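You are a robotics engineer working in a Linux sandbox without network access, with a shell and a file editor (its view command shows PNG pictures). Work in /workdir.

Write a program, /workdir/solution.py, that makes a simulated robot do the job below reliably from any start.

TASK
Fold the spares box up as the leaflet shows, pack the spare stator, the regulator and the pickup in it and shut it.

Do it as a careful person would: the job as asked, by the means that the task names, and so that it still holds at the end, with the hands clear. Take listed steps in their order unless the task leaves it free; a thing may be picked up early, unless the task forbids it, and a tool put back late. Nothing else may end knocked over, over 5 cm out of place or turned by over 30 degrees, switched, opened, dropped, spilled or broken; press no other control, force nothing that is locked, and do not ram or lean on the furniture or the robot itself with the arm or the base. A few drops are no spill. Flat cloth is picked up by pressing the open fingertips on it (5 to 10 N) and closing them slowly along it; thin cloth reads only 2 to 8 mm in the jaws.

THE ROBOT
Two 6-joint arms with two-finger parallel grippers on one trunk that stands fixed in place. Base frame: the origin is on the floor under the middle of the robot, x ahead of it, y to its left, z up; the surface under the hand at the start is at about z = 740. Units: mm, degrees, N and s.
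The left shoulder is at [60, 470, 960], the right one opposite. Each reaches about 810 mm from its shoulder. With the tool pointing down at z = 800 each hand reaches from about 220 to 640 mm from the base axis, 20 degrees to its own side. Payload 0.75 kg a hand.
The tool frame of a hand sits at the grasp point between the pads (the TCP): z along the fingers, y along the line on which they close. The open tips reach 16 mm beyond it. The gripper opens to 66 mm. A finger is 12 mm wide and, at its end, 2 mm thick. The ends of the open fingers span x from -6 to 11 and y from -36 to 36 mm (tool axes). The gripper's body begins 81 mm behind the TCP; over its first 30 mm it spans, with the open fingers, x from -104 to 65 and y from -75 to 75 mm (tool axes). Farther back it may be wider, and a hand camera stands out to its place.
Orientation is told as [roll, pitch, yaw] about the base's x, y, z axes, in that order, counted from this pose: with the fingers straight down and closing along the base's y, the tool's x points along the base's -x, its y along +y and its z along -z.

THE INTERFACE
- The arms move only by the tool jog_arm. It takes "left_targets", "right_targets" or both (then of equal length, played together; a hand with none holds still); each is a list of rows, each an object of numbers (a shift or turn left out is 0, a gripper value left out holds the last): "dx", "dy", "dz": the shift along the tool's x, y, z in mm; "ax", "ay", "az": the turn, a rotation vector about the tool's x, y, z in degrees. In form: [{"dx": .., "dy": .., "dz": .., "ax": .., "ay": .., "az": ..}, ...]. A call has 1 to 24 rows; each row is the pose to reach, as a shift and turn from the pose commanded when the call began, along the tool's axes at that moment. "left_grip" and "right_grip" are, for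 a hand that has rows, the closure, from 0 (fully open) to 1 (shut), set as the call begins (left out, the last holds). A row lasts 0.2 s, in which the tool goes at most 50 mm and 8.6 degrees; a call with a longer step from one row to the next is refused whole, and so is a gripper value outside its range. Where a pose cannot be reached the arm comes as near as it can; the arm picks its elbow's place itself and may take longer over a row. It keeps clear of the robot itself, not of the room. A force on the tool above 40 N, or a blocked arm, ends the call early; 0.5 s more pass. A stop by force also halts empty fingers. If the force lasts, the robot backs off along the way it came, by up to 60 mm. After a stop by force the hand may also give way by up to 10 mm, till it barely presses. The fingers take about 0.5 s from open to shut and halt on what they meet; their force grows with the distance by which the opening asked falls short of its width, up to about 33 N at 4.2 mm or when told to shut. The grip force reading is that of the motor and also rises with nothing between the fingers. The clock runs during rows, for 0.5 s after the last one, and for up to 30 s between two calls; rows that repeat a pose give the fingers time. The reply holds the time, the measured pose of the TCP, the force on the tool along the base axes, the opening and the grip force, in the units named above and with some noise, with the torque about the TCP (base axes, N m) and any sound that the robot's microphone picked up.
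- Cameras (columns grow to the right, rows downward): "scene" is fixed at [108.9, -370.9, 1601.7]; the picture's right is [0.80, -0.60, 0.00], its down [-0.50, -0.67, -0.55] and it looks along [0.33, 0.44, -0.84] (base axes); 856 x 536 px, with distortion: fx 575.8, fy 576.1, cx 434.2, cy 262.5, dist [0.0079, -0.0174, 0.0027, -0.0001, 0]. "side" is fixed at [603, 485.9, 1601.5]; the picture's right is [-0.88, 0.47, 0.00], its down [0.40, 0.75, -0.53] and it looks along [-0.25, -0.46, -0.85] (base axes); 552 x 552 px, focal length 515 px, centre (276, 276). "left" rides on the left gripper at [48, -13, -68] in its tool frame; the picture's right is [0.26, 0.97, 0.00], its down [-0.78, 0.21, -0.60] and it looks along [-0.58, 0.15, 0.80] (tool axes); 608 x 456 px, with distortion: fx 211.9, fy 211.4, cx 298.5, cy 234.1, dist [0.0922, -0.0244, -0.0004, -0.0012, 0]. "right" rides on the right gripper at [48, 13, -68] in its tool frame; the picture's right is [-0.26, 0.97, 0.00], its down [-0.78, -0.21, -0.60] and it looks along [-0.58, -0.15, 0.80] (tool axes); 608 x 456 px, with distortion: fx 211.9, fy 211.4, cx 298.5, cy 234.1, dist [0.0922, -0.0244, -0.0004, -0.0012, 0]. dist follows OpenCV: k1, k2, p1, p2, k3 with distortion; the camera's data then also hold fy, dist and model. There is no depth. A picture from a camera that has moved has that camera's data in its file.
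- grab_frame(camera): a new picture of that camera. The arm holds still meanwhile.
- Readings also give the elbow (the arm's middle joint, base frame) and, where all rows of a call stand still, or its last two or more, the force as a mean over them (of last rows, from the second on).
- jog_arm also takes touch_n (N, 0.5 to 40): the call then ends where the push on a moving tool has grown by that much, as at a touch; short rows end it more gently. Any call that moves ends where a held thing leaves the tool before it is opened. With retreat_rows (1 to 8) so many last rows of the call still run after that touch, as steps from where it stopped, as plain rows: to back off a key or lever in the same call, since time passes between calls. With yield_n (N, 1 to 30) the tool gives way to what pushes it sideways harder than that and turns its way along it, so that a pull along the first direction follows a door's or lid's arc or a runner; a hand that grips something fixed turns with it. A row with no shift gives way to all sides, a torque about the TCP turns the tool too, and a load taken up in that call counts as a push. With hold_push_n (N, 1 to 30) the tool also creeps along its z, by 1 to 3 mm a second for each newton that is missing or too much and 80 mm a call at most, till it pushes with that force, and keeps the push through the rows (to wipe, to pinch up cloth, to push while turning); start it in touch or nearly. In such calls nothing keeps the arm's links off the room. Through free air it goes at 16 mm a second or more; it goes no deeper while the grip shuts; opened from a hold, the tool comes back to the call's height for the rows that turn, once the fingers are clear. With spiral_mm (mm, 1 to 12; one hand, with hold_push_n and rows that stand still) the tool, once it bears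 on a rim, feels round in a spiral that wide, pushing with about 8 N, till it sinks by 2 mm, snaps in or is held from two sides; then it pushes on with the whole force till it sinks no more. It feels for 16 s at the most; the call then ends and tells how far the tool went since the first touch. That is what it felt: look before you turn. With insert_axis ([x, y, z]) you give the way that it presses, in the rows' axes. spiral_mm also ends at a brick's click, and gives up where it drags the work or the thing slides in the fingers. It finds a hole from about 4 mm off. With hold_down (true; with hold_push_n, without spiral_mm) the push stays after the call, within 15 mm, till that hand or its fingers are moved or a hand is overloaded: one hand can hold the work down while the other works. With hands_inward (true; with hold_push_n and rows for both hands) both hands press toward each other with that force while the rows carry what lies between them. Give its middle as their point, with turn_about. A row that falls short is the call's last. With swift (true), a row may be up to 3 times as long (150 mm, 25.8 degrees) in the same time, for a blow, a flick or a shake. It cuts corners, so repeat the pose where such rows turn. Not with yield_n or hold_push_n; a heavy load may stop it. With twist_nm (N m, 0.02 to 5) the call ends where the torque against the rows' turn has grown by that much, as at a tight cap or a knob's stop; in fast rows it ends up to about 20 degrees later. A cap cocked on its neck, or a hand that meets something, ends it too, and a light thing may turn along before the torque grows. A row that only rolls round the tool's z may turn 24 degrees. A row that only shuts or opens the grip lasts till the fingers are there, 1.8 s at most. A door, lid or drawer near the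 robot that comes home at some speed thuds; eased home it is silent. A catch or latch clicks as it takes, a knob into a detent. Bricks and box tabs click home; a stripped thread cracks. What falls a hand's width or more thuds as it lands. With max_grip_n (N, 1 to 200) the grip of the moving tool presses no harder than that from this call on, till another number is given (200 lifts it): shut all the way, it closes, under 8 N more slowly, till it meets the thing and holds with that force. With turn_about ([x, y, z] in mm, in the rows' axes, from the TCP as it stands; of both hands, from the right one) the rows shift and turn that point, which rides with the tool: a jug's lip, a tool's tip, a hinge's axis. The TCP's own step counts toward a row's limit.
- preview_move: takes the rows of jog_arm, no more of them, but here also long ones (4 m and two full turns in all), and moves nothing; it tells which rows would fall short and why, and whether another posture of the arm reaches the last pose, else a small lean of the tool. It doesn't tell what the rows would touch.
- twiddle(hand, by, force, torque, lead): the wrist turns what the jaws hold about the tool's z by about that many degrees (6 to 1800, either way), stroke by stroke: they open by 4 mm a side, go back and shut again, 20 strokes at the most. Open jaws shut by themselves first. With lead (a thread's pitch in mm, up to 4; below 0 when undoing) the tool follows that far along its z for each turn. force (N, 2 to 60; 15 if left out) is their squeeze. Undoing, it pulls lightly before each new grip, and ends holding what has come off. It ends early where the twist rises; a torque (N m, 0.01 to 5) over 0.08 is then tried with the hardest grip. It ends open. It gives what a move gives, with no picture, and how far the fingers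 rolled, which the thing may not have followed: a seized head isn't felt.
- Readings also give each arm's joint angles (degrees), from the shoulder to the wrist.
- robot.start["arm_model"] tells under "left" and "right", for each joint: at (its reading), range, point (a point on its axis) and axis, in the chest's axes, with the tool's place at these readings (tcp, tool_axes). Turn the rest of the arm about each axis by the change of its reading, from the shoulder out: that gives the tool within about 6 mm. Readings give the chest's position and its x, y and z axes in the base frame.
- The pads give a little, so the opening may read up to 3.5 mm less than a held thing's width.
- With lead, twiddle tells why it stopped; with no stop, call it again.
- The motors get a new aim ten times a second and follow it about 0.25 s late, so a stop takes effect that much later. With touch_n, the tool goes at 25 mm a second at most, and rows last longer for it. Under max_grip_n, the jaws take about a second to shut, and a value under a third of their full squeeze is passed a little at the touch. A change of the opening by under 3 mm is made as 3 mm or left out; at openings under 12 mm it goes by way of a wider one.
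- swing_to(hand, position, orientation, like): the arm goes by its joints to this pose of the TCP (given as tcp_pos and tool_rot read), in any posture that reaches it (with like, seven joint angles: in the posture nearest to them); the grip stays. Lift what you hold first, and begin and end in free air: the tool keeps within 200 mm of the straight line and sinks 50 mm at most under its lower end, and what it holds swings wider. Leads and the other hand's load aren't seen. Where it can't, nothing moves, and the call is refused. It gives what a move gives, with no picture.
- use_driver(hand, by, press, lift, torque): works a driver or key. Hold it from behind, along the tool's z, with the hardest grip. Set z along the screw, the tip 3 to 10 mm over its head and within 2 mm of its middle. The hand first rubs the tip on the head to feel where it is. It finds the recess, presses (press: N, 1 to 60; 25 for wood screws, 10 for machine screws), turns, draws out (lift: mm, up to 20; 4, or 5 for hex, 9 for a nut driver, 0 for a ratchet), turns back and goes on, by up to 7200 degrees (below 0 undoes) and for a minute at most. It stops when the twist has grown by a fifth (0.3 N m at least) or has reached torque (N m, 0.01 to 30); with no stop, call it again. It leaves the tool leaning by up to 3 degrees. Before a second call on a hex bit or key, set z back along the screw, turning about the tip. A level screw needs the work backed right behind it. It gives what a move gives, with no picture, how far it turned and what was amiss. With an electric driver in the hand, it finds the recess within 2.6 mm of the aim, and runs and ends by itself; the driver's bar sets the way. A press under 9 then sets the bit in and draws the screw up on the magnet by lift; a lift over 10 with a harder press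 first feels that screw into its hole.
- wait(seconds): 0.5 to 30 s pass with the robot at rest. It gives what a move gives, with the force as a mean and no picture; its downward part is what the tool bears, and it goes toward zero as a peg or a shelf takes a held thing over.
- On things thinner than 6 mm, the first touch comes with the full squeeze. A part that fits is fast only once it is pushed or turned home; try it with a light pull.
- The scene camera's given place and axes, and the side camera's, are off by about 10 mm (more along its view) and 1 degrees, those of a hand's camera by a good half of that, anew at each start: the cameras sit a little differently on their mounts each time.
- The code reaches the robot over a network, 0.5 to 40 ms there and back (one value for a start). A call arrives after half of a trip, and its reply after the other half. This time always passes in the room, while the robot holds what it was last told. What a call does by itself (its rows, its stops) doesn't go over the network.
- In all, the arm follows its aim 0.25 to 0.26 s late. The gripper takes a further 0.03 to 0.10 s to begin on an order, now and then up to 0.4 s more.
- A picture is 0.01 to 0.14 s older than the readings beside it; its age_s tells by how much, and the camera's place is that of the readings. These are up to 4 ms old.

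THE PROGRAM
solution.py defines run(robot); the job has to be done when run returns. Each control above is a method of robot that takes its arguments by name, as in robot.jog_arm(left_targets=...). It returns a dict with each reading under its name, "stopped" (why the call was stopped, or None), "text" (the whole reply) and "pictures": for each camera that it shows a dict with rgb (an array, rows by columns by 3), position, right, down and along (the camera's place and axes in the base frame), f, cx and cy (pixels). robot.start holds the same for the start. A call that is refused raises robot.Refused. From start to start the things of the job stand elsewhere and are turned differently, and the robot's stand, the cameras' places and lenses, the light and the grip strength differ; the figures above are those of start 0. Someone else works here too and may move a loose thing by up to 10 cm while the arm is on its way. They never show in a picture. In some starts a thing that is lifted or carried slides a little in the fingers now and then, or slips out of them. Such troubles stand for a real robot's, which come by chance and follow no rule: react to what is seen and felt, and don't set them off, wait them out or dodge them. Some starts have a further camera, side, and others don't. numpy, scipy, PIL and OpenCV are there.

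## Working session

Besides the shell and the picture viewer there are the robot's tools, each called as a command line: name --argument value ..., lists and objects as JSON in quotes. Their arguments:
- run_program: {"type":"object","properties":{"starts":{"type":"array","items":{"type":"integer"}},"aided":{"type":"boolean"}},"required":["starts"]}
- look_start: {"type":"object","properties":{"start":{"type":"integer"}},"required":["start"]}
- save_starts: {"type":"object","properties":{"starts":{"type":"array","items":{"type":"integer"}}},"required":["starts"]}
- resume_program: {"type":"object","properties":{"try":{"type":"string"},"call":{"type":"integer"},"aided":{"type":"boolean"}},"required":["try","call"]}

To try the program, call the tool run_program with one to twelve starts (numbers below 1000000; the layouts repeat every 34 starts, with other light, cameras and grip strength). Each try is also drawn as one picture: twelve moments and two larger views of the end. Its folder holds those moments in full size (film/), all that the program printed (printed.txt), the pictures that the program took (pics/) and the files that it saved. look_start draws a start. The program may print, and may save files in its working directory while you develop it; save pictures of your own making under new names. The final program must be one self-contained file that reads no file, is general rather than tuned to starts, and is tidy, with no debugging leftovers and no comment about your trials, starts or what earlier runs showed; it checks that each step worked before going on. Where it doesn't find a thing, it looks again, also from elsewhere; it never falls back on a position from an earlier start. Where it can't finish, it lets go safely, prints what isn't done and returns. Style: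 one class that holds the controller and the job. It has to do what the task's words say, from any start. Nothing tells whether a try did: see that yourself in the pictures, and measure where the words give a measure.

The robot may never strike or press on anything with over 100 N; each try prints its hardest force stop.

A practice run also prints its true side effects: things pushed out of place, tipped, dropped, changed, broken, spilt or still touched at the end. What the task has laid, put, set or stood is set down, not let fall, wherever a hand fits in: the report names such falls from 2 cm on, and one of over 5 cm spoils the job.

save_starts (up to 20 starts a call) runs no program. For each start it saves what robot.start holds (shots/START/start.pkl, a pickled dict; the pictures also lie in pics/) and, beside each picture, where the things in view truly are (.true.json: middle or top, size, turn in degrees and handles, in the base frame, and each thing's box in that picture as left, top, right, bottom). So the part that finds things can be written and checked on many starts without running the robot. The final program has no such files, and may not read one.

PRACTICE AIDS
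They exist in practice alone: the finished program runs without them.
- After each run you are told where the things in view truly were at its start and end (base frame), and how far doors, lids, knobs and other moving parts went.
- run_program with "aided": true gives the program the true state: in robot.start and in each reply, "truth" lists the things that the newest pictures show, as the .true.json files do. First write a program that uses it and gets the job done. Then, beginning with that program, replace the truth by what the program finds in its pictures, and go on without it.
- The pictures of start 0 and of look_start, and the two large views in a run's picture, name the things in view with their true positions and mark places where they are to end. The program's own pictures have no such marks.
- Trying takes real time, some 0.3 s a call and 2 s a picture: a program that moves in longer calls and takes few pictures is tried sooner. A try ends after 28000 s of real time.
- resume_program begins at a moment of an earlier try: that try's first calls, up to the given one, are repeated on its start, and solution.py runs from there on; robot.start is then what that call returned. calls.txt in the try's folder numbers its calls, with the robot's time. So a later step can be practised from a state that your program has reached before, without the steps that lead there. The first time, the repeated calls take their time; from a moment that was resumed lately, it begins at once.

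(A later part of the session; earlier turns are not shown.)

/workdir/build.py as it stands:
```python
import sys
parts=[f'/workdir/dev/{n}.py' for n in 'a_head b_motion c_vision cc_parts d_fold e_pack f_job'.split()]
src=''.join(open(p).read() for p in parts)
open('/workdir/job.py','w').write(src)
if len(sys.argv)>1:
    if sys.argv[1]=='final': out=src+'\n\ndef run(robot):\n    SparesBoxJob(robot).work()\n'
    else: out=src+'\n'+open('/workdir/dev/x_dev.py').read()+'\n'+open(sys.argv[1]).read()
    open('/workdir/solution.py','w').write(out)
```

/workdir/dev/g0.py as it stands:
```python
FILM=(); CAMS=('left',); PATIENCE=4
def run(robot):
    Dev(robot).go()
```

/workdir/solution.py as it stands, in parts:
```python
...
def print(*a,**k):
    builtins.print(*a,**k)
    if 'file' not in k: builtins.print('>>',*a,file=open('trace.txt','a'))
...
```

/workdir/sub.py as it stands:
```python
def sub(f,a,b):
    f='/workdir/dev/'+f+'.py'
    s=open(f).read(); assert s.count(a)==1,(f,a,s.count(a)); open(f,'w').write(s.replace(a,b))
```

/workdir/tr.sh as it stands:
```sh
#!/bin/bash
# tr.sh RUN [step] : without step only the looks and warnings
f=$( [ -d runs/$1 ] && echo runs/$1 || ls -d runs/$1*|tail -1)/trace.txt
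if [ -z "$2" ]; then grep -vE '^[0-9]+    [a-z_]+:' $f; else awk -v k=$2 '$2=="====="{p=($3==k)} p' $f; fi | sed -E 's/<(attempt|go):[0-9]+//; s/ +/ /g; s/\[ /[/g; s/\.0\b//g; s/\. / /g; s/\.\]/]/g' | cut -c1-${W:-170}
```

resume_program --try "077_start60" --call 604 --aided true

```text
start 60: the program ran to its end; ended at 1122 s after 197 calls; force stops 0; side effects: none; picture: runs/082_start60/film.png
truly, at the start (base frame, mm): spares box middle [379.0, 133.0, 741.0], turned -2.0 degrees; spare stator middle [486.0, -184.0, 753.0], turned -84.0 degrees; spares box inside top [379.0, 135.0, 743.0], turned -2.0 degrees; regulator middle [386.0, -225.0, 751.0], turned 98.0 degrees; pickup middle [379.0, -114.0, 750.0], turned -70.0 degrees; spares box back wall middle [383.0, 235.0, 741.0], turned to -0.0 degrees (shut 90.0, open 0.0); spares box right side middle [501.0, 129.0, 741.0], turned to 0.0 degrees (shut 90.0, open 0.0); spares box right back ear middle [505.0, 230.0, 741.0], turned to 0.0 degrees (shut 90.0, open 0.0); spares box left side middle [257.0, 138.0, 741.0], turned to 0.0 degrees (shut 90.0, open 0.0); spares box front wall middle [376.0, 31.0, 741.0], turned to -0.0 degrees (shut 90.0, open 0.0); spares box left back ear middle [261.0, 239.0, 741.0], turned to 0.0 degrees (shut 90.0, open 0.0); spares box lid middle [387.0, 332.0, 741.0], turned to 0.0 degrees (shut 90.0, open 0.0); spares box wall top middle [375.0, 2.0, 741.0], turned to -0.0 degrees (shut 90.0, open 0.0); spares box right front ear middle [498.0, 26.0, 741.0], turned to -0.0 degrees (shut 90.0, open 0.0); spares box left front ear middle [254.0, 35.0, 741.0], turned to -0.0 degrees (shut 90.0, open 0.0); spares box inner wall middle [373.0, -26.0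, 741.0], turned to -0.0 degrees (shut 90.0, open 0.0)
truly, at the end (base frame, mm): spares box middle [392.0, -88.0, 741.0], turned 3.0 degrees; spares box inside top [392.0, -86.0, 743.0], turned 3.0 degrees; spares box wall top middle [396.0, -161.0, 793.0], turned to 80.4 degrees (shut 90.0, open 0.0); spares box front wall middle [396.0, -165.0, 767.0], turned to 89.5 degrees (shut 90.0, open 0.0); spares box lid flap middle [396.0, -153.0, 773.0], turned to 87.8 degrees (shut 90.0, open 0.0); spares box inner wall middle [396.0, -157.0, 769.0], turned to 98.7 degrees (shut 90.0, open 0.0); spares box lid middle [392.0, -81.0, 793.0], turned to 91.8 degrees (shut 90.0, open 0.0); spares box left lid wing middle [303.0, -89.0, 774.0], turned to 97.6 degrees (shut 90.0, open 0.0); spares box left side middle [296.0, -93.0, 767.0], turned to 90.8 degrees (shut 90.0, open 0.0); spares box right lid wing middle [481.0, -79.0, 774.0], turned to 100.1 degrees (shut 90.0, open 0.0); spares box right side middle [489.0, -83.0, 767.0], turned to 89.8 degrees (shut 90.0, open 0.0); spares box back wall middle [388.0, -10.0, 767.0], turned to 87.5 degrees (shut 90.0, open 0.0); nozzle cap middle [376.0, -604.0, 757.0], turned 93.0 degrees; nozzle cap middle [310.0, -604.0, 757.0], turned 90.0 degrees; nozzle middle [460.0, -595.0, 764.0], turned 90.0 degrees; nozzle middle [460.0, -645.0, 764.0], turned 90.0 degrees
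truly, parts that move: spares box back wall turns from 90 (shut) to 0 (open) degrees: -0 at the start, -0.3 to 90.5 on the way, 87.5 at the end; spares box right side turns from 90 (shut) to 0 (open) degrees: 0 at the start, 0 to 89.9 on the way, 89.8 at the end; spares box right back ear turns from 90 (shut) to 0 (open) degrees: 0 at the start, 0 to 90.1 on the way, 89.4 at the end; spares box left side turns from 90 (shut) to 0 (open) degrees: 0 at the start, 0 to 90.9 on the way, 90.8 at the end; spares box front wall turns from 90 (shut) to 0 (open) degrees: -0 at the start, -0 to 90.5 on the way, 89.5 at the end; spares box left back ear turns from 90 (shut) to 0 (open) degrees: 0 at the start, 0 to 90.1 on the way, 89.5 at the end; spares box lid turns from 90 (shut) to 0 (open) degrees: 0 at the start, 0 to 93.2 on the way, 91.8 at the end; spares box wall top turns from 90 (shut) to 0 (open) degrees: -0 at the start, -0 to 80.4 on the way, 80.4 at the end
/workdir/runs/077_start60/ck_15.pkl
DONE 801
```

```bash
cd /workdir; r=082_start60; W=150 ./tr.sh $r 15 | grep -E "start_flap:10(1[7-9]|2[0-9])|back=|lid=|!|lift_lid|raise_back|>>" | sed 's/<fold_back:[0-9]*//' | cut -c1-130;  W=150 ./tr.sh $r 19 | cut -c1-130
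```

```text
623 start_flap:1019 l tip [-1.4 241.5 10.7] miss [1.3 -0.7 0.1] F [-2 11 8] w 66.1
624 start_flap:1023 l tip [-0.8 240.5 11.2] miss [0.7 0.3 -0.5] F [-0 11 6] w 66.1
625 start_flap:1026 l tip [-0.7 227.9 70.7] miss [0.7 0.4 0.4] F [1 8 -1] w 66.1
626 start_flap:1028 l tip [-2.9 247.5 73.2] miss [2.8 -1.7 0.8] F [0 -0 2] w 65.7
631 L fold_back:1623 4 532 0.63 [391.3 -82.7 3.1] [394, -85] 3 lid=6/6
638 lift_lid:1226 l tip [-1.2 294.1 4.8] miss [1.1 0.9 0 ] F [3 -1 -3] w 0
643 L fold_back:1623 4 510 0.56 [388.6 -87.7 2.1] [390, -90] 2 lid=27/26
660 lift_lid:1226<raise_back:1231 l tip [-2.6 105.6 121.3] miss [2.6 2.7 -0.4] F [-1 3 2] w 0
661 raise_back:1232 l tip [1.6 136.9 7.6] miss [-1.6 0.7 -0.3] F [-1 -0 1] w 0
662 raise_back:1236 l tip [1.8 74.8 54.5] miss [-1.9 4 -10.4] F [-5 11 12] w 0
663 raise_back:1237 l tip [-1.4 200.1 60.6] miss [1.3 1.5 -1.9] F [3 -3 -3] w 0
669 L fold_back:1615 4 431 0.63 [388.3 -93 1.9] [390, -96] 2 back=40/40 lid=41/42
751 ===== 19 shut the box () 1024.6 23:39
763 L close_lid:1449<shut:1633 2 88 0.49 [387.8 -80.3 2.4] [391, -81] 2 
764 close_lid:1450<shut:1633 r tip [-1.9 -86.7 31.2] miss [1.7 0.7 0.7] F [-2 -2 1] w 0
769 close_lid:1452<shut:1633 r tip [-1.7 -77.8 32.5] miss [1.5 -1.3 -0.5] F [-3 -2 2] w 0
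770 close_lid:1453<shut:1633 l tip [-33 136.3 23.1] miss [1.7 0.7 0.8] F [-2 3 0] w 66.1
771 close_lid:1456<shut:1633 l tip [-31.1 95 40.4] miss [-0.2 2.4 -0.1] F [-3 7 2] w 65.9
773 close_lid:1458<shut:1633 l tip [1 59.5 70 ] miss [-1 1.4 -3.7] F [2 2 -1] w 66.1
774 close_lid:1461<shut:1633 l tip [-1.9 56.6 67 ] miss [1.9 1.7 -3 ] F [-3 5 -1] w 66.1
775 close_lid:1461<shut:1633 l tip [-0.9 54.3 62 ] miss [0.8 1.6 -0.5] F [-2 6 4] w 66.1
776 close_lid:1461<shut:1633 l tip [-1.7 52.8 59.3] miss [1.7 1.4 0 ] F [-3 6 2] w 66.1
777 close_lid:1465<shut:1633 r tip [-1.6 -104.7 91.5] miss [1.5 0.6 1.4] F [3 1 -3] w 0
778 close_lid:1467<shut:1633 r tip [3.2 -60.9 94.2] miss [-3.4 4.9 -1.3] F [-3 -6 3] w 0
779 close_lid:1468<shut:1633 l tip [0.9 51.1 54.7] miss [-1 -0.1 -0.9] F [-4 7 4] w 66.1
779 close_lid:1468<shut:1633 r tip [3.4 -63.2 65.1] miss [-3.6 5.2 -1.1] F [-2 -7 1] w 0
780 close_lid:1472<shut:1633 r tip [0.7 -100.2 70.3] miss [-0.8 0.1 -0.4] F [3 1 -2] w 0
781 close_lid:1474<shut:1633 l tip [-0.3 48.7 50.1] miss [0.3 1 0.4] F [-2 5 3] w 66.1
782 close_lid:1474<shut:1633 l tip [-0.1 48.1 46.8] miss [0 0.9 1 ] F [-2 5 3] w 65.9
783 close_lid:1474<shut:1633 l tip [0.1 47.2 48.1] miss [-0.2 1.4 -2 ] F [-4 6 10] w 65.7
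784 close_lid:1474<shut:1633 l tip [0.4 47.3 48.7] miss [-0.5 1.3 -3.2] F [-4 9 16] w 65.5
785 close_lid:1474<shut:1633 l tip [-0.8 46.2 47.5] miss [0.7 2.6 -0.3] F [5 -4 -0] w 66.1
786 close_lid:1474<shut:1633 l tip [-5.2 44.2 53.6] miss [5.2 5.9 -1.9] F [3 -3 -1] w 66.1
787 close_lid:1475<shut:1633 l tip [0.3 61.9 52.8] miss [-0.4 0.3 -1.1] F [3 -5 -2] w 66.1
788 close_lid:1476<shut:1633 l tip [1.2 131 58.6] miss [-1.2 1.6 -1.8] F [4 -3 -2] w 66.1
801 L shut:1639 4 264 0.58 [391.3 -87.6 3 ] [392, -88] 3 back=96/88 lid=83/92
>> DONE 801
```

```bash
cd /workdir; python3 - <<'E'
from sub import sub
sub('f_job','43.2, R, 173, 90, 7 * s)','43.2, R, 173, 89.5, 7 * s)')
E
python3 build.py final; wc -l solution.py; awk 'length>120{print FILENAME":"FNR": "length}' solution.py; python3 - <<'E'
import re,ast
s=open('solution.py').read()
for n in re.findall(r'def (\w+)',s):
    if len(re.findall(r'\b'+n+r'\b',s))<2: print('unused',n)
for n in set(re.findall(r'^    ([A-Z_]+) =',s,re.M)):
    if len(re.findall(r'\b'+n+r'\b',s))<2: print('unused const',n)
t=ast.parse(s)
for f in ast.walk(t):
    if isinstance(f,ast.FunctionDef):
        st={n.id for n in ast.walk(f) if isinstance(n,ast.Name) and isinstance(n.ctx,ast.Store)}|{a.arg for a in f.args.args}
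        ld={n.id for n in ast.walk(f) if isinstance(n,ast.Name) and isinstance(n.ctx,ast.Load)}
        u=st-ld-{'_','self','cls'}
        if u: print(f.name,u)
E
tail -5 solution.py; python3 build.py dev/g0.py
```

```text
1709 solution.py
solution.py:342: 121
unused __init__
unused run
            print(f"Not done: I couldn't {what}, and left the steps after that.")


def run(robot):
    SparesBoxJob(robot).work()
```

run_program --starts '[102,103,105,110,111,114,115,118,122,129,132,135]' --aided true

```text
start 102: the program ran to its end; ended at 1071 s after 745 calls; force stops 0; side effects: none; picture: runs/083_start102/film.png
truly, at the start (base frame, mm): spares box middle [370.0, 78.0, 741.0], turned 12.0 degrees; spare stator middle [426.0, -232.0, 753.0], turned 127.0 degrees; spares box inside top [370.0, 80.0, 743.0], turned 12.0 degrees; regulator middle [302.0, -238.0, 751.0], turned -168.0 degrees; pickup middle [546.0, -205.0, 750.0], turned -178.0 degrees; spares box left side middle [251.0, 53.0, 741.0], turned to 0.0 degrees (shut 90.0, open 0.0); spares box left back ear middle [230.0, 152.0, 741.0], turned to 0.0 degrees (shut 90.0, open 0.0); spares box left front ear middle [273.0, -47.0, 741.0], turned to -0.0 degrees (shut 90.0, open 0.0); spares box back wall middle [349.0, 178.0, 741.0], turned to -0.0 degrees (shut 90.0, open 0.0); spares box front wall middle [392.0, -22.0, 741.0], turned to -0.0 degrees (shut 90.0, open 0.0); spares box wall top middle [398.0, -50.0, 741.0], turned to -0.0 degrees (shut 90.0, open 0.0); spares box inner wall middle [404.0, -78.0, 741.0], turned to -0.0 degrees (shut 90.0, open 0.0); spares box left lid wing middle [219.0, 253.0, 741.0], turned to 0.0 degrees (shut 90.0, open 0.0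); spares box right side middle [490.0, 104.0, 741.0], turned to 0.0 degrees (shut 90.0, open 0.0); spares box lid middle [329.0, 273.0, 741.0], turned to 0.0 degrees (shut 90.0, open 0.0); spares box right back ear middle [468.0, 204.0, 741.0], turned to 0.0 degrees (shut 90.0, open 0.0)
truly, at the end (base frame, mm): spares box middle [391.0, -82.0, 741.0], turned 2.0 degrees; spares box inside top [391.0, -80.0, 743.0], turned 2.0 degrees; spares box wall top middle [393.0, -155.0, 793.0], turned to 79.6 degrees (shut 90.0, open 0.0); spares box front wall middle [393.0, -159.0, 767.0], turned to 89.5 degrees (shut 90.0, open 0.0); spares box inner wall middle [393.0, -152.0, 769.0], turned to 99.5 degrees (shut 90.0, open 0.0); spares box lid flap middle [393.0, -147.0, 770.0], turned to 86.6 degrees (shut 90.0, open 0.0); spares box lid middle [391.0, -75.0, 792.0], turned to 93.2 degrees (shut 90.0, open 0.0); spares box left lid wing middle [298.0, -81.0, 772.0], turned to 89.5 degrees (shut 90.0, open 0.0); spares box left side middle [294.0, -85.0, 767.0], turned to 89.9 degrees (shut 90.0, open 0.0); spares box right lid wing middle [483.0, -74.0, 772.0], turned to 89.2 degrees (shut 90.0, open 0.0); spares box right side middle [487.0, -78.0, 767.0], turned to 89.8 degrees (shut 90.0, open 0.0); spares box back wall middle [388.0, -4.0, 767.0], turned to 87.6 degrees (shut 90.0, open 0.0); leaflet middle [675.0, 235.0, 873.0], turned -85.0 degrees; nozzle middle [410.0, -645.0, 764.0], turned 90.0 degrees; nozzle cap middle [326.0, -654.0, 757.0], turned 93.0 degrees; nozzle cap middle [260.0, -654.0, 757.0], turned 90.0 degrees
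truly, parts that move: spares box left side turns from 90 (shut) to 0 (open) degrees: 0 at the start, 0 to 161.7 on the way, 89.9 at the end; spares box left back ear turns from 90 (shut) to 0 (open) degrees: 0 at the start, -78.9 to 162.5 on the way, 89.5 at the end; spares box left front ear turns from 90 (shut) to 0 (open) degrees: -0 at the start, -78.9 to 162.2 on the way, 89.6 at the end; spares box back wall turns from 90 (shut) to 0 (open) degrees: -0 at the start, -1.8 to 90.5 on the way, 87.6 at the end; spares box front wall turns from 90 (shut) to 0 (open) degrees: -0 at the start, -3.4 to 90.6 on the way, 89.5 at the end; spares box wall top turns from 90 (shut) to 0 (open) degrees: -0 at the start, -0.5 to 98.5 on the way, 79.6 at the end; spares box inner wall turns from 90 (shut) to 0 (open) degrees: -0 at the start, -0 to 112.2 on the way, 99.5 at the end; spares box left lid wing turns from 90 (shut) to 0 (open) degrees: 0 at the start, 0 to 172 on the way, 89.5 at the end
DONE 745

start 103: the program ran to its end; ended at 1155 s after 842 calls; force stops 0; side effects: none; picture: runs/083_start103/film.png
truly, at the start (base frame, mm): spares box middle [404.0, 87.0, 741.0], turned 31.0 degrees; spare stator middle [602.0, -245.0, 753.0], turned 18.0 degrees; spares box inside top [403.0, 88.0, 743.0], turned 31.0 degrees; regulator middle [363.0, -229.0, 751.0], turned 75.0 degrees; pickup middle [431.0, -190.0, 750.0], turned -82.0 degrees; spares box left side middle [299.0, 24.0, 741.0], turned to 0.0 degrees (shut 90.0, open 0.0); spares box left back ear middle [247.0, 111.0, 741.0], turned to 0.0 degrees (shut 90.0, open 0.0); spares box left front ear middle [353.0, -64.0, 741.0], turned to -0.0 degrees (shut 90.0, open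 0.0); spares box back wall middle [351.0, 174.0, 741.0], turned to -0.0 degrees (shut 90.0, open 0.0); spares box front wall middle [457.0, -1.0, 741.0], turned to -0.0 degrees (shut 90.0, open 0.0); spares box left lid wing middle [204.0, 203.0, 741.0], turned to 0.0 degrees (shut 90.0, open 0.0); spares box wall top middle [472.0, -25.0, 741.0], turned to -0.0 degrees (shut 90.0, open 0.0); spares box inner wall middle [486.0, -50.0, 741.0], turned to -0.0 degrees (shut 90.0, open 0.0); spares box lid middle [301.0, 257.0, 741.0], turned to -0.0 degrees (shut 90.0, open 0.0); nozzle middle [460.0, -645.0, 764.0], turned 90.0 degrees; spares box right side middle [509.0, 150.0, 741.0], turned to -0.0 degrees (shut 90.0, open 0.0)
truly, at the end (base frame, mm): spares box middle [392.0, -79.0, 741.0], turned 2.0 degrees; spares box inside top [392.0, -77.0, 743.0], turned 2.0 degrees; spares box wall top middle [394.0, -152.0, 793.0], turned to 79.1 degrees (shut 90.0, open 0.0); spares box front wall middle [394.0, -156.0, 767.0], turned to 89.6 degrees (shut 90.0, open 0.0); spares box lid flap middle [394.0, -144.0, 774.0], turned to 87.9 degrees (shut 90.0, open 0.0); spares box inner wall middle [394.0, -149.0, 769.0], turned to 99.9 degrees (shut 90.0, open 0.0); spares box lid middle [392.0, -72.0, 794.0], turned to 91.7 degrees (shut 90.0, open 0.0); spares box left lid wing middle [299.0, -78.0, 774.0], turned to 88.5 degrees (shut 90.0, open 0.0); spares box left side middle [295.0, -82.0, 767.0], turned to 90.2 degrees (shut 90.0, open 0.0); spares box right lid wing middle [484.0, -72.0, 774.0], turned to 89.0 degrees (shut 90.0, open 0.0); spares box right side middle [488.0, -76.0, 767.0], turned to 90.3 degrees (shut 90.0, open 0.0); spares box back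 wall middle [389.0, -1.0, 767.0], turned to 87.4 degrees (shut 90.0, open 0.0); nozzle cap middle [376.0, -654.0, 757.0], turned 93.0 degrees; nozzle cap middle [310.0, -654.0, 757.0], turned 90.0 degrees; nozzle middle [460.0, -645.0, 764.0], turned 90.0 degrees; leaflet middle [757.0, 216.0, 873.0], turned -90.0 degrees
truly, parts that move: spares box left side turns from 90 (shut) to 0 (open) degrees: 0 at the start, 0 to 161.4 on the way, 90.2 at the end; spares box left back ear turns from 90 (shut) to 0 (open) degrees: 0 at the start, -78.9 to 163.2 on the way, 89.5 at the end; spares box left front ear turns from 90 (shut) to 0 (open) degrees: -0 at the start, -78.8 to 164.1 on the way, 89.6 at the end; spares box back wall turns from 90 (shut) to 0 (open) degrees: -0 at the start, -5.7 to 90.5 on the way, 87.4 at the end; spares box front wall turns from 90 (shut) to 0 (open) degrees: -0 at the start, -3.6 to 90.7 on the way, 89.6 at the end; spares box left lid wing turns from 90 (shut) to 0 (open) degrees: 0 at the start, 0 to 171.8 on the way, 88.5 at the end; spares box wall top turns from 90 (shut) to 0 (open) degrees: -0 at the start, -0.6 to 98.6 on the way, 79.1 at the end; spares box inner wall turns from 90 (shut) to 0 (open) degrees: -0 at the start, -0.1 to 110.3 on the way, 99.9 at the end
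DONE 842

start 105: the program ran to its end; ended at 1188 s after 828 calls; force stops 0; side effects: none; picture: runs/083_start105/film.png
truly, at the start (base frame, mm): spares box middle [406.0, 130.0, 741.0], turned 35.0 degrees; spare stator middle [509.0, -146.0, 753.0], turned -3.0 degrees; spares box inside top [405.0, 131.0, 743.0], turned 35.0 degrees; regulator middle [347.0, -235.0, 751.0], turned -127.0 degrees; pickup middle [326.0, -104.0, 750.0], turned 15.0 degrees; spares box back wall middle [348.0, 214.0, 741.0], turned to -0.0 degrees (shut 90.0, open 0.0); spares box right back ear middle [449.0, 283.0, 741.0], turned to 0.0 degrees (shut 90.0, open 0.0); spares box left back ear middle [248.0, 144.0, 741.0], turned to 0.0 degrees (shut 90.0, open 0.0); spares box right side middle [507.0, 199.0, 741.0], turned to 0.0 degrees (shut 90.0, open 0.0); spares box lid middle [293.0, 294.0, 741.0], turned to -0.0 degrees (shut 90.0, open 0.0); spares box left side middle [306.0, 60.0, 741.0], turned to 0.0 degrees (shut 90.0, open 0.0); spares box front wall middle [464.0, 46.0, 741.0], turned to -0.0 degrees (shut 90.0, open 0.0); spares box left front ear middle [364.0, -24.0, 741.0], turned to -0.0 degrees (shut 90.0, open 0.0); spares box right lid wing middle [383.0, 360.0, 741.0], turned to 0.0 degrees (shut 90.0, open 0.0); spares box left lid wing middle [199.0, 233.0, 741.0], turned to 0.0 degrees (shut 90.0, open 0.0); spares box wall top middle [481.0, 22.0, 741.0], turned to -0.0 degrees (shut 90.0, open 0.0)
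truly, at the end (base frame, mm): spares box middle [390.0, -83.0, 741.0], turned 1.0 degrees; spares box inside top [390.0, -81.0, 743.0], turned 1.0 degrees; spares box wall top middle [392.0, -157.0, 793.0], turned to 80.4 degrees (shut 90.0, open 0.0); spares box front wall middle [392.0, -160.0, 767.0], turned to 89.5 degrees (shut 90.0, open 0.0); spares box inner wall middle [392.0, -153.0, 769.0], turned to 98.7 degrees (shut 90.0, open 0.0); spares box lid flap middle [392.0, -148.0, 771.0], turned to 87.1 degrees (shut 90.0, open 0.0); spares box lid middle [390.0, -76.0, 792.0], turned to 92.6 degrees (shut 90.0, open 0.0); spares box left lid wing middle [298.0, -81.0, 773.0], turned to 89.6 degrees (shut 90.0, open 0.0); spares box left side middle [294.0, -86.0, 767.0], turned to 89.9 degrees (shut 90.0, open 0.0); spares box right lid wing middle [482.0, -77.0, 773.0], turned to 89.5 degrees (shut 90.0, open 0.0); spares box right side middle [487.0, -81.0, 767.0], turned to 89.8 degrees (shut 90.0, open 0.0); spares box back wall middle [388.0, -5.0, 767.0], turned to 87.5 degrees (shut 90.0, open 0.0); nozzle cap middle [376.0, -604.0, 757.0], turned 93.0 degrees; nozzle cap middle [310.0, -604.0, 757.0], turned 90.0 degrees; nozzle middle [460.0, -595.0, 764.0], turned 90.0 degrees; nozzle middle [460.0, -645.0, 764.0], turned 90.0 degrees
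truly, parts that move: spares box back wall turns from 90 (shut) to 0 (open) degrees: -0 at the start, -2.1 to 90.5 on the way, 87.5 at the end; spares box right back ear turns from 90 (shut) to 0 (open) degrees: 0 at the start, -77.9 to 164 on the way, 89.4 at the end; spares box left back ear turns from 90 (shut) to 0 (open) degrees: 0 at the start, -78.9 to 164.1 on the way, 89.5 at the end; spares box right side turns from 90 (shut) to 0 (open) degrees: 0 at the start, 0 to 161 on the way, 89.8 at the end; spares box lid turns from 90 (shut) to 0 (open) degrees: -0 at the start, -0.3 to 93.1 on the way, 92.6 at the end; spares box left side turns from 90 (shut) to 0 (open) degrees: 0 at the start, 0 to 161.8 on the way, 89.9 at the end; spares box front wall turns from 90 (shut) to 0 (open) degrees: -0 at the start, -2.9 to 90.6 on the way, 89.5 at the end; spares box left front ear turns from 90 (shut) to 0 (open) degrees: -0 at the start, -78.9 to 162.4 on the way, 89.6 at the end
Trying to pack the pickup: the jaws missed the pickup.
Trying to pack the pickup: the pickup isn't where it was.
DONE 828

start 110: the program ran to its end; ended at 1044 s after 742 calls; force stops 0; side effects: none; picture: runs/083_start110/film.png
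truly, at the start (base frame, mm): spares box middle [368.0, 165.0, 741.0], turned 15.0 degrees; spare stator middle [314.0, -234.0, 753.0], turned 27.0 degrees; spares box inside top [368.0, 166.0, 743.0], turned 15.0 degrees; regulator middle [380.0, -119.0, 751.0], turned -2.0 degrees; pickup middle [293.0, -90.0, 750.0], turned 114.0 degrees; spares box left side middle [250.0, 134.0, 741.0], turned to 0.0 degrees (shut 90.0, open 0.0); spares box front wall middle [394.0, 66.0, 741.0], turned to -0.0 degrees (shut 90.0, open 0.0); spares box back wall middle [342.0, 264.0, 741.0], turned to -0.0 degrees (shut 90.0, open 0.0); spares box left front ear middle [276.0, 35.0, 741.0], turned to -0.0 degrees (shut 90.0, open 0.0); spares box wall top middle [401.0, 38.0, 741.0], turned to -0.0 degrees (shut 90.0, open 0.0); spares box left back ear middle [224.0, 232.0, 741.0], turned to 0.0 degrees (shut 90.0, open 0.0); spares box inner wall middle [409.0, 10.0, 741.0], turned to -0.0 degrees (shut 90.0, open 0.0); spares box right side middle [486.0, 196.0, 741.0], turned to 0.0 degrees (shut 90.0, open 0.0); spares box right front ear middle [512.0, 97.0, 741.0], turned to -0.0 degrees (shut 90.0, open 0.0); spares box right back ear middle [460.0, 294.0, 741.0], turned to 0.0 degrees (shut 90.0, open 0.0); spares box lid middle [317.0, 357.0, 741.0], turned to 0.0 degrees (shut 90.0, open 0.0)
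truly, at the end (base frame, mm): spares box middle [388.0, -93.0, 741.0], turned 2.0 degrees; spares box inside top [388.0, -91.0, 743.0], turned 2.0 degrees; spares box wall top middle [391.0, -166.0, 793.0], turned to 80.8 degrees (shut 90.0, open 0.0); spares box front wall middle [391.0, -169.0, 767.0], turned to 89.5 degrees (shut 90.0, open 0.0); spares box inner wall middle [390.0, -162.0, 768.0], turned to 98.3 degrees (shut 90.0, open 0.0); spares box lid flap middle [390.0, -158.0, 770.0], turned to 86.8 degrees (shut 90.0, open 0.0); spares box lid middle [387.0, -85.0, 792.0], turned to 92.9 degrees (shut 90.0, open 0.0); spares box left lid wing middle [296.0, -92.0, 772.0], turned to 89.6 degrees (shut 90.0, open 0.0); spares box left side middle [291.0, -96.0, 767.0], turned to 89.8 degrees (shut 90.0, open 0.0); spares box right lid wing middle [480.0, -85.0, 772.0], turned to 89.3 degrees (shut 90.0, open 0.0); spares box right side middle [484.0, -89.0, 767.0], turned to 89.8 degrees (shut 90.0, open 0.0); spares box back wall middle [385.0, -15.0, 767.0], turned to 87.5 degrees (shut 90.0, open 0.0); nozzle middle [410.0, -595.0, 764.0], turned 90.0 degrees; nozzle cap middle [326.0, -604.0, 757.0], turned 93.0 degrees; primer bottle middle [495.0, -625.0, 785.0], turned -90.0 degrees; nozzle middle [410.0, -645.0, 764.0], turned 90.0 degrees
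truly, parts that move: spares box left side turns from 90 (shut) to 0 (open) degrees: 0 at the start, 0 to 161.8 on the way, 89.8 at the end; spares box front wall turns from 90 (shut) to 0 (open) degrees: -0 at the start, -3.2 to 90.6 on the way, 89.5 at the end; spares box back wall turns from 90 (shut) to 0 (open) degrees: -0 at the start, -2.9 to 90.5 on the way, 87.5 at the end; spares box left front ear turns from 90 (shut) to 0 (open) degrees: -0 at the start, -78.9 to 164.3 on the way, 89.6 at the end; spares box wall top turns from 90 (shut) to 0 (open) degrees: -0 at the start, -0.6 to 98.4 on the way, 80.8 at the end; spares box left back ear turns from 90 (shut) to 0 (open) degrees: 0 at the start, -78.9 to 163.3 on the way, 89.5 at the end; spares box inner wall turns from 90 (shut) to 0 (open) degrees: -0 at the start, -0 to 108.9 on the way, 98.3 at the end; spares box right side turns from 90 (shut) to 0 (open) degrees: 0 at the start, 0 to 160.9 on the way, 89.8 at the end
DONE 742

start 111: the program ran to its end; ended at 1242 s after 803 calls; force stops 0; side effects: regulator was let fall 3 cm into its place; picture: runs/083_start111/film.png
truly, at the start (base frame, mm): spares box middle [437.0, 87.0, 741.0], turned -6.0 degrees; spare stator middle [597.0, -216.0, 753.0], turned -112.0 degrees; spares box inside top [437.0, 88.0, 743.0], turned -6.0 degrees; regulator middle [446.0, -191.0, 751.0], turned -145.0 degrees; pickup middle [283.0, -268.0, 750.0], turned -61.0 degrees; spares box left front ear middle [305.0, -3.0, 741.0], turned to -0.0 degrees (shut 90.0, open 0.0); spares box left side middle [315.0, 99.0, 741.0], turned to 0.0 degrees (shut 90.0, open 0.0); spares box front wall middle [426.0, -15.0, 741.0], turned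 to -0.0 degrees (shut 90.0, open 0.0); spares box wall top middle [423.0, -44.0, 741.0], turned to -0.0 degrees (shut 90.0, open 0.0); spares box inner wall middle [420.0, -72.0, 741.0], turned to -0.0 degrees (shut 90.0, open 0.0); spares box left back ear middle [326.0, 200.0, 741.0], turned to 0.0 degrees (shut 90.0, open 0.0); spares box back wall middle [447.0, 188.0, 741.0], turned to -0.0 degrees (shut 90.0, open 0.0); spares box right front ear middle [548.0, -28.0, 741.0], turned to -0.0 degrees (shut 90.0, open 0.0); spares box right side middle [558.0, 74.0, 741.0], turned to 0.0 degrees (shut 90.0, open 0.0); spares box left lid wing middle [347.0, 299.0, 741.0], turned to 0.0 degrees (shut 90.0, open 0.0); nozzle middle [460.0, -645.0, 764.0], turned 90.0 degrees
truly, at the end (base frame, mm): spares box middle [391.0, -84.0, 741.0], turned 1.0 degrees; spare stator middle [348.0, -83.0, 756.0], turned -111.0 degrees; spares box inside top [391.0, -82.0, 743.0], turned 1.0 degrees; regulator middle [436.0, -128.0, 772.0], turned -89.0 degrees; pickup middle [283.0, -268.0, 750.0], turned -61.0 degrees; spares box lid flap middle [387.0, 38.0, 926.0], turned to 65.4 degrees (shut 90.0, open 0.0); spares box left lid wing middle [296.0, 23.0, 850.0], turned to 90.3 degrees (shut 90.0, open 0.0); spares box lid middle [387.0, 44.0, 844.0], turned to 42.3 degrees (shut 90.0, open 0.0); spares box left back ear middle [321.0, -12.0, 767.0], turned to 89.2 degrees (shut 90.0, open 0.0); spares box right lid wing middle [480.0, 28.0, 850.0], turned to 90.5 degrees (shut 90.0, open 0.0); spares box left side middle [294.0, -86.0, 767.0], turned to 89.8 degrees (shut 90.0, open 0.0); spares box back wall middle [388.0, 13.0, 757.0], turned to 38.4 degrees (shut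 90.0, open 0.0); spares box right back ear middle [457.0, -8.0, 767.0], turned to 87.7 degrees (shut 90.0, open 0.0); spares box wall top middle [393.0, -157.0, 793.0], turned to 80.4 degrees (shut 90.0, open 0.0); spares box inner wall middle [392.0, -153.0, 769.0], turned to 98.7 degrees (shut 90.0, open 0.0); spares box front wall middle [393.0, -161.0, 767.0], turned to 89.5 degrees (shut 90.0, open 0.0)
truly, parts that move: spares box left front ear turns from 90 (shut) to 0 (open) degrees: -0 at the start, -78.9 to 163.4 on the way, 89.6 at the end; spares box left side turns from 90 (shut) to 0 (open) degrees: 0 at the start, 0 to 161.5 on the way, 89.8 at the end; spares box front wall turns from 90 (shut) to 0 (open) degrees: -0 at the start, -2.6 to 90.6 on the way, 89.5 at the end; spares box wall top turns from 90 (shut) to 0 (open) degrees: -0 at the start, -0.4 to 98.5 on the way, 80.4 at the end; spares box inner wall turns from 90 (shut) to 0 (open) degrees: -0 at the start, -0 to 109.1 on the way, 98.7 at the end; spares box left back ear turns from 90 (shut) to 0 (open) degrees: 0 at the start, -78.9 to 162.1 on the way, 89.2 at the end; spares box back wall turns from 90 (shut) to 0 (open) degrees: -0 at the start, -3.2 to 89.3 on the way, 38.4 at the end; spares box right front ear turns from 90 (shut) to 0 (open) degrees: -0 at the start, -78.8 to 163.3 on the way, 89.6 at the end
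Trying to pack the regulator: the jaws missed the regulator.
Trying to pack the regulator: the regulator isn't where it was.
Trying to pack the regulator: stopped in row 11 (right hand): the held thing left the tool; the commanded pose is now the measured one.
Trying to pack the regulator: not all parts are to be seen.
Trying to pack the regulator: not all parts are to be seen.
GAVE UP 17 pack the regulator 803

start 114: the program ran to its end; ended at 1463 s after 1099 calls; force stops 0; side effects: none; picture: runs/083_start114/film.png
truly, at the start (base frame, mm): spares box middle [379.0, 93.0, 741.0], turned -178.0 degrees; spare stator middle [504.0, -405.0, 753.0], turned 114.0 degrees; spares box inside top [379.0, 91.0, 743.0], turned -178.0 degrees; regulator middle [308.0, -410.0, 751.0], turned -91.0 degrees; pickup middle [532.0, -262.0, 750.0], turned -103.0 degrees; spares box lid flap middle [389.0, -199.0, 741.0], turned to 0.0 degrees (shut 90.0, open 0.0); spares box right back ear middle [261.0, -13.0, 741.0], turned to 0.0 degrees (shut 90.0, open 0.0); spares box right side middle [257.0, 89.0, 741.0], turned to 0.0 degrees (shut 90.0, open 0.0); spares box back wall middle [383.0, -10.0, 741.0], turned to -0.0 degrees (shut 90.0, open 0.0); spares box right lid wing middle [274.0, -113.0, 741.0], turned to 0.0 degrees (shut 90.0, open 0.0); spares box lid middle [386.0, -106.0, 741.0], turned to 0.0 degrees (shut 90.0, open 0.0); spares box right front ear middle [254.0, 191.0, 741.0], turned to -0.0 degrees (shut 90.0, open 0.0); spares box left lid wing middle [497.0, -106.0, 741.0], turned to 0.0 degrees (shut 90.0, open 0.0); spares box front wall middle [376.0, 195.0, 741.0], turned to -0.0 degrees (shut 90.0, open 0.0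); spares box left back ear middle [504.0, -5.0, 741.0], turned to 0.0 degrees (shut 90.0, open 0.0); spares box wall top middle [375.0, 224.0, 741.0], turned to -0.0 degrees (shut 90.0, open 0.0)
truly, at the end (base frame, mm): spares box middle [392.0, -98.0, 741.0], turned 2.0 degrees; spares box inside top [392.0, -96.0, 743.0], turned 2.0 degrees; spares box wall top middle [394.0, -171.0, 793.0], turned to 81.0 degrees (shut 90.0, open 0.0); spares box left front ear middle [327.0, -173.0, 767.0], turned to 89.6 degrees (shut 90.0, open 0.0); spares box front wall middle [395.0, -174.0, 767.0], turned to 89.5 degrees (shut 90.0, open 0.0); spares box lid flap middle [394.0, -163.0, 775.0], turned to 88.5 degrees (shut 90.0, open 0.0); spares box inner wall middle [394.0, -167.0, 768.0], turned to 98.1 degrees (shut 90.0, open 0.0); spares box lid middle [392.0, -90.0, 794.0], turned to 91.0 degrees (shut 90.0, open 0.0); spares box left lid wing middle [300.0, -97.0, 775.0], turned to 89.5 degrees (shut 90.0, open 0.0); spares box left side middle [296.0, -100.0, 767.0], turned to 89.5 degrees (shut 90.0, open 0.0); spares box right lid wing middle [484.0, -92.0, 775.0], turned to 90.3 degrees (shut 90.0, open 0.0); spares box right side middle [489.0, -95.0, 767.0], turned to 90.3 degrees (shut 90.0, open 0.0); spares box back wall middle [390.0, -20.0, 767.0], turned to 87.4 degrees (shut 90.0, open 0.0)
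truly, parts that move: spares box lid flap turns from 90 (shut) to 0 (open) degrees: 0 at the start, -0.5 to 138.7 on the way, 88.5 at the end; spares box right back ear turns from 90 (shut) to 0 (open) degrees: 0 at the start, -78.2 to 164.3 on the way, 89.5 at the end; spares box right side turns from 90 (shut) to 0 (open) degrees: 0 at the start, 0 to 161.1 on the way, 90.3 at the end; spares box back wall turns from 90 (shut) to 0 (open) degrees: -0 at the start, -7.4 to 90.5 on the way, 87.4 at the end; spares box right lid wing turns from 90 (shut) to 0 (open) degrees: 0 at the start, 0 to 172 on the way, 90.3 at the end; spares box lid turns from 90 (shut) to 0 (open) degrees: 0 at the start, -0.3 to 92.2 on the way, 91 at the end; spares box right front ear turns from 90 (shut) to 0 (open) degrees: -0 at the start, -78.3 to 163.5 on the way, 89.6 at the end; spares box left lid wing turns from 90 (shut) to 0 (open) degrees: 0 at the start, 0 to 172 on the way, 89.5 at the end
Trying to raise the near side: a pose was out of reach.
Trying to turn the ears in: the front ear- doesn't stay in.
DONE 1099

start 115: the program ran to its end; ended at 1170 s after 824 calls; force stops 0; side effects: none; picture: runs/083_start115/film.png
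truly, at the start (base frame, mm): spares box middle [401.0, 110.0, 741.0], turned 35.0 degrees; spare stator middle [472.0, -313.0, 753.0], turned -17.0 degrees; spares box inside top [400.0, 111.0, 743.0], turned 35.0 degrees; regulator middle [333.0, -311.0, 751.0], turned -40.0 degrees; pickup middle [303.0, -138.0, 750.0], turned -131.0 degrees; spares box left side middle [301.0, 40.0, 741.0], turned to 0.0 degrees (shut 90.0, open 0.0); spares box back wall middle [343.0, 194.0, 741.0], turned to -0.0 degrees (shut 90.0, open 0.0); spares box left back ear middle [243.0, 124.0, 741.0], turned to 0.0 degrees (shut 90.0, open 0.0); spares box front wall middle [460.0, 26.0, 741.0], turned to -0.0 degrees (shut 90.0, open 0.0); spares box left front ear middle [360.0, -44.0, 741.0], turned to -0.0 degrees (shut 90.0, open 0.0); spares box lid middle [288.0, 273.0, 741.0], turned to -0.0 degrees (shut 90.0, open 0.0); spares box left lid wing middle [194.0, 212.0, 741.0], turned to 0.0 degrees (shut 90.0, open 0.0); spares box wall top middle [476.0, 2.0, 741.0], turned to -0.0 degrees (shut 90.0, open 0.0); spares box right side middle [502.0, 180.0, 741.0], turned to 0.0 degrees (shut 90.0, open 0.0); spares box right back ear middle [443.0, 263.0, 741.0], turned to 0.0 degrees (shut 90.0, open 0.0); spares box inner wall middle [492.0, -21.0, 741.0], turned to -0.0 degrees (shut 90.0, open 0.0)
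truly, at the end (base frame, mm): spares box middle [389.0, -82.0, 741.0], turned 2.0 degrees; spares box inside top [388.0, -80.0, 743.0], turned 2.0 degrees; spares box wall top middle [391.0, -155.0, 793.0], turned to 80.3 degrees (shut 90.0, open 0.0); spares box front wall middle [391.0, -159.0, 767.0], turned to 89.5 degrees (shut 90.0, open 0.0); spares box inner wall middle [391.0, -151.0, 769.0], turned to 98.7 degrees (shut 90.0, open 0.0); spares box lid flap middle [391.0, -147.0, 766.0], turned to 85.3 degrees (shut 90.0, open 0.0); spares box lid middle [388.0, -75.0, 790.0], turned to 94.5 degrees (shut 90.0, open 0.0); spares box left side middle [292.0, -85.0, 767.0], turned to 90.1 degrees (shut 90.0, open 0.0); spares box left lid wing middle [296.0, -80.0, 770.0], turned to 89.1 degrees (shut 90.0, open 0.0); spares box right lid wing middle [481.0, -74.0, 770.0], turned to 89.0 degrees (shut 90.0, open 0.0); spares box right side middle [485.0, -79.0, 767.0], turned to 89.9 degrees (shut 90.0, open 0.0); spares box back wall middle [386.0, -4.0, 767.0], turned to 87.7 degrees (shut 90.0, open 0.0); leaflet middle [696.0, 163.0, 873.0], turned -90.0 degrees; nozzle middle [410.0, -645.0, 764.0], turned 90.0 degrees; nozzle cap middle [326.0, -654.0, 757.0], turned 93.0 degrees; nozzle cap middle [260.0, -654.0, 757.0], turned 90.0 degrees
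truly, parts that move: spares box left side turns from 90 (shut) to 0 (open) degrees: 0 at the start, 0 to 161.9 on the way, 90.1 at the end; spares box back wall turns from 90 (shut) to 0 (open) degrees: -0 at the start, -5 to 90.5 on the way, 87.7 at the end; spares box left back ear turns from 90 (shut) to 0 (open) degrees: 0 at the start, -78.9 to 164.6 on the way, 89.5 at the end; spares box front wall turns from 90 (shut) to 0 (open) degrees: -0 at the start, -4.3 to 90.6 on the way, 89.5 at the end; spares box left front ear turns from 90 (shut) to 0 (open) degrees: -0 at the start, -78.9 to 165 on the way, 89.6 at the end; spares box lid turns from 90 (shut) to 0 (open) degrees: -0 at the start, -0.4 to 94.5 on the way, 94.5 at the end; spares box left lid wing turns from 90 (shut) to 0 (open) degrees: 0 at the start, 0 to 172 on the way, 89.1 at the end; spares box wall top turns from 90 (shut) to 0 (open) degrees: -0 at the start, -0.4 to 98.5 on the way, 80.3 at the end
Trying to pack the stator: the jaws missed the stator.
Trying to pack the stator: the stator isn't where it was.
DONE 824

start 118: the program ran to its end; ended at 1236 s after 852 calls; force stops 0; side effects: none; picture: runs/083_start118/film.png
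truly, at the start (base frame, mm): spares box middle [468.0, 244.0, 741.0], turned 34.0 degrees; spare stator middle [524.0, -177.0, 753.0], turned 73.0 degrees; spares box inside top [467.0, 246.0, 743.0], turned 34.0 degrees; regulator middle [514.0, -58.0, 751.0], turned -66.0 degrees; pickup middle [307.0, -129.0, 750.0], turned 81.0 degrees; spares box back wall middle [411.0, 329.0, 741.0], turned to -0.0 degrees (shut 90.0, open 0.0); spares box left side middle [366.0, 176.0, 741.0], turned to 0.0 degrees (shut 90.0, open 0.0); spares box left back ear middle [310.0, 261.0, 741.0], turned to 0.0 degrees (shut 90.0, open 0.0); spares box front wall middle [524.0, 159.0, 741.0], turned to -0.0 degrees (shut 90.0, open 0.0); spares box right side middle [569.0, 312.0, 741.0], turned to 0.0 degrees (shut 90.0, open 0.0); spares box left front ear middle [423.0, 91.0, 741.0], turned to -0.0 degrees (shut 90.0, open 0.0); spares box wall top middle [540.0, 135.0, 741.0], turned to -0.0 degrees (shut 90.0, open 0.0); spares box right back ear middle [513.0, 396.0, 741.0], turned to 0.0 degrees (shut 90.0, open 0.0); spares box lid middle [357.0, 410.0, 741.0], turned to -0.0 degrees (shut 90.0, open 0.0); spares box left lid wing middle [263.0, 351.0, 741.0], turned to 0.0 degrees (shut 90.0, open 0.0); spares box inner wall middle [556.0, 111.0, 741.0], turned to -0.0 degrees (shut 90.0, open 0.0)
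truly, at the end (base frame, mm): spares box middle [386.0, -84.0, 741.0], turned 3.0 degrees; spares box inside top [386.0, -82.0, 743.0], turned 3.0 degrees; spares box wall top middle [389.0, -157.0, 793.0], turned to 80.6 degrees (shut 90.0, open 0.0); spares box front wall middle [389.0, -160.0, 767.0], turned to 89.5 degrees (shut 90.0, open 0.0); spares box lid flap middle [389.0, -149.0, 774.0], turned to 88.0 degrees (shut 90.0, open 0.0); spares box inner wall middle [389.0, -153.0, 769.0], turned to 98.5 degrees (shut 90.0, open 0.0); spares box lid middle [385.0, -76.0, 794.0], turned to 91.6 degrees (shut 90.0, open 0.0); spares box left lid wing middle [293.0, -84.0, 774.0], turned to 89.5 degrees (shut 90.0, open 0.0); spares box left side middle [289.0, -88.0, 767.0], turned to 89.9 degrees (shut 90.0, open 0.0); nozzle cap middle [376.0, -504.0, 757.0], turned 93.0 degrees; nozzle cap middle [310.0, -504.0, 757.0], turned 90.0 degrees; nozzle middle [460.0, -495.0, 764.0], turned 90.0 degrees; spares box right lid wing middle [478.0, -75.0, 774.0], turned to 89.7 degrees (shut 90.0, open 0.0); spares box right side middle [482.0, -79.0, 767.0], turned to 89.8 degrees (shut 90.0, open 0.0); nozzle middle [460.0, -545.0, 764.0], turned 90.0 degrees; spares box back wall middle [382.0, -6.0, 767.0], turned to 87.4 degrees (shut 90.0, open 0.0)
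truly, parts that move: spares box back wall turns from 90 (shut) to 0 (open) degrees: -0 at the start, -3 to 90.5 on the way, 87.4 at the end; spares box left side turns from 90 (shut) to 0 (open) degrees: 0 at the start, 0 to 161.7 on the way, 89.9 at the end; spares box left back ear turns from 90 (shut) to 0 (open) degrees: 0 at the start, -78.9 to 162.9 on the way, 89.4 at the end; spares box front wall turns from 90 (shut) to 0 (open) degrees: -0 at the start, -1.9 to 90.6 on the way, 89.5 at the end; spares box right side turns from 90 (shut) to 0 (open) degrees: 0 at the start, 0 to 161.1 on the way, 89.8 at the end; spares box left front ear turns from 90 (shut) to 0 (open) degrees: -0 at the start, -78.9 to 163.6 on the way, 89.6 at the end; spares box wall top turns from 90 (shut) to 0 (open) degrees: -0 at the start, -0.6 to 98.4 on the way, 80.6 at the end; spares box right back ear turns from 90 (shut) to 0 (open) degrees: 0 at the start, -78.6 to 164.6 on the way, 89.4 at the end
Trying to pack the stator: the jaws missed the stator.
Trying to pack the stator: the stator isn't where it was.
DONE 852

start 122: the program ran to its end; ended at 1189 s after 841 calls; force stops 1, the hardest at 40 N; side effects: none; picture: runs/083_start122/film.png
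truly, at the start (base frame, mm): spares box middle [498.0, 253.0, 741.0], turned 22.0 degrees; spare stator middle [562.0, -245.0, 753.0], turned 39.0 degrees; spares box inside top [498.0, 255.0, 743.0], turned 22.0 degrees; regulator middle [419.0, -214.0, 751.0], turned 35.0 degrees; pickup middle [443.0, -17.0, 750.0], turned -108.0 degrees; spares box back wall middle [460.0, 348.0, 741.0], turned to -0.0 degrees (shut 90.0, open 0.0); spares box left back ear middle [347.0, 301.0, 741.0], turned to 0.0 degrees (shut 90.0, open 0.0); spares box left side middle [385.0, 207.0, 741.0], turned to 0.0 degrees (shut 90.0, open 0.0); spares box lid middle [423.0, 438.0, 741.0], turned to 0.0 degrees (shut 90.0, open 0.0); spares box left lid wing middle [318.0, 398.0, 741.0], turned to 0.0 degrees (shut 90.0, open 0.0); spares box front wall middle [537.0, 159.0, 741.0], turned to -0.0 degrees (shut 90.0, open 0.0); spares box left front ear middle [425.0, 112.0, 741.0], turned to -0.0 degrees (shut 90.0, open 0.0); spares box right back ear middle [573.0, 394.0, 741.0], turned to 0.0 degrees (shut 90.0, open 0.0); spares box right side middle [611.0, 300.0, 741.0], turned to 0.0 degrees (shut 90.0, open 0.0); spares box wall top middle [548.0, 132.0, 741.0], turned to -0.0 degrees (shut 90.0, open 0.0); spares box right lid wing middle [525.0, 483.0, 741.0], turned to 0.0 degrees (shut 90.0, open 0.0)
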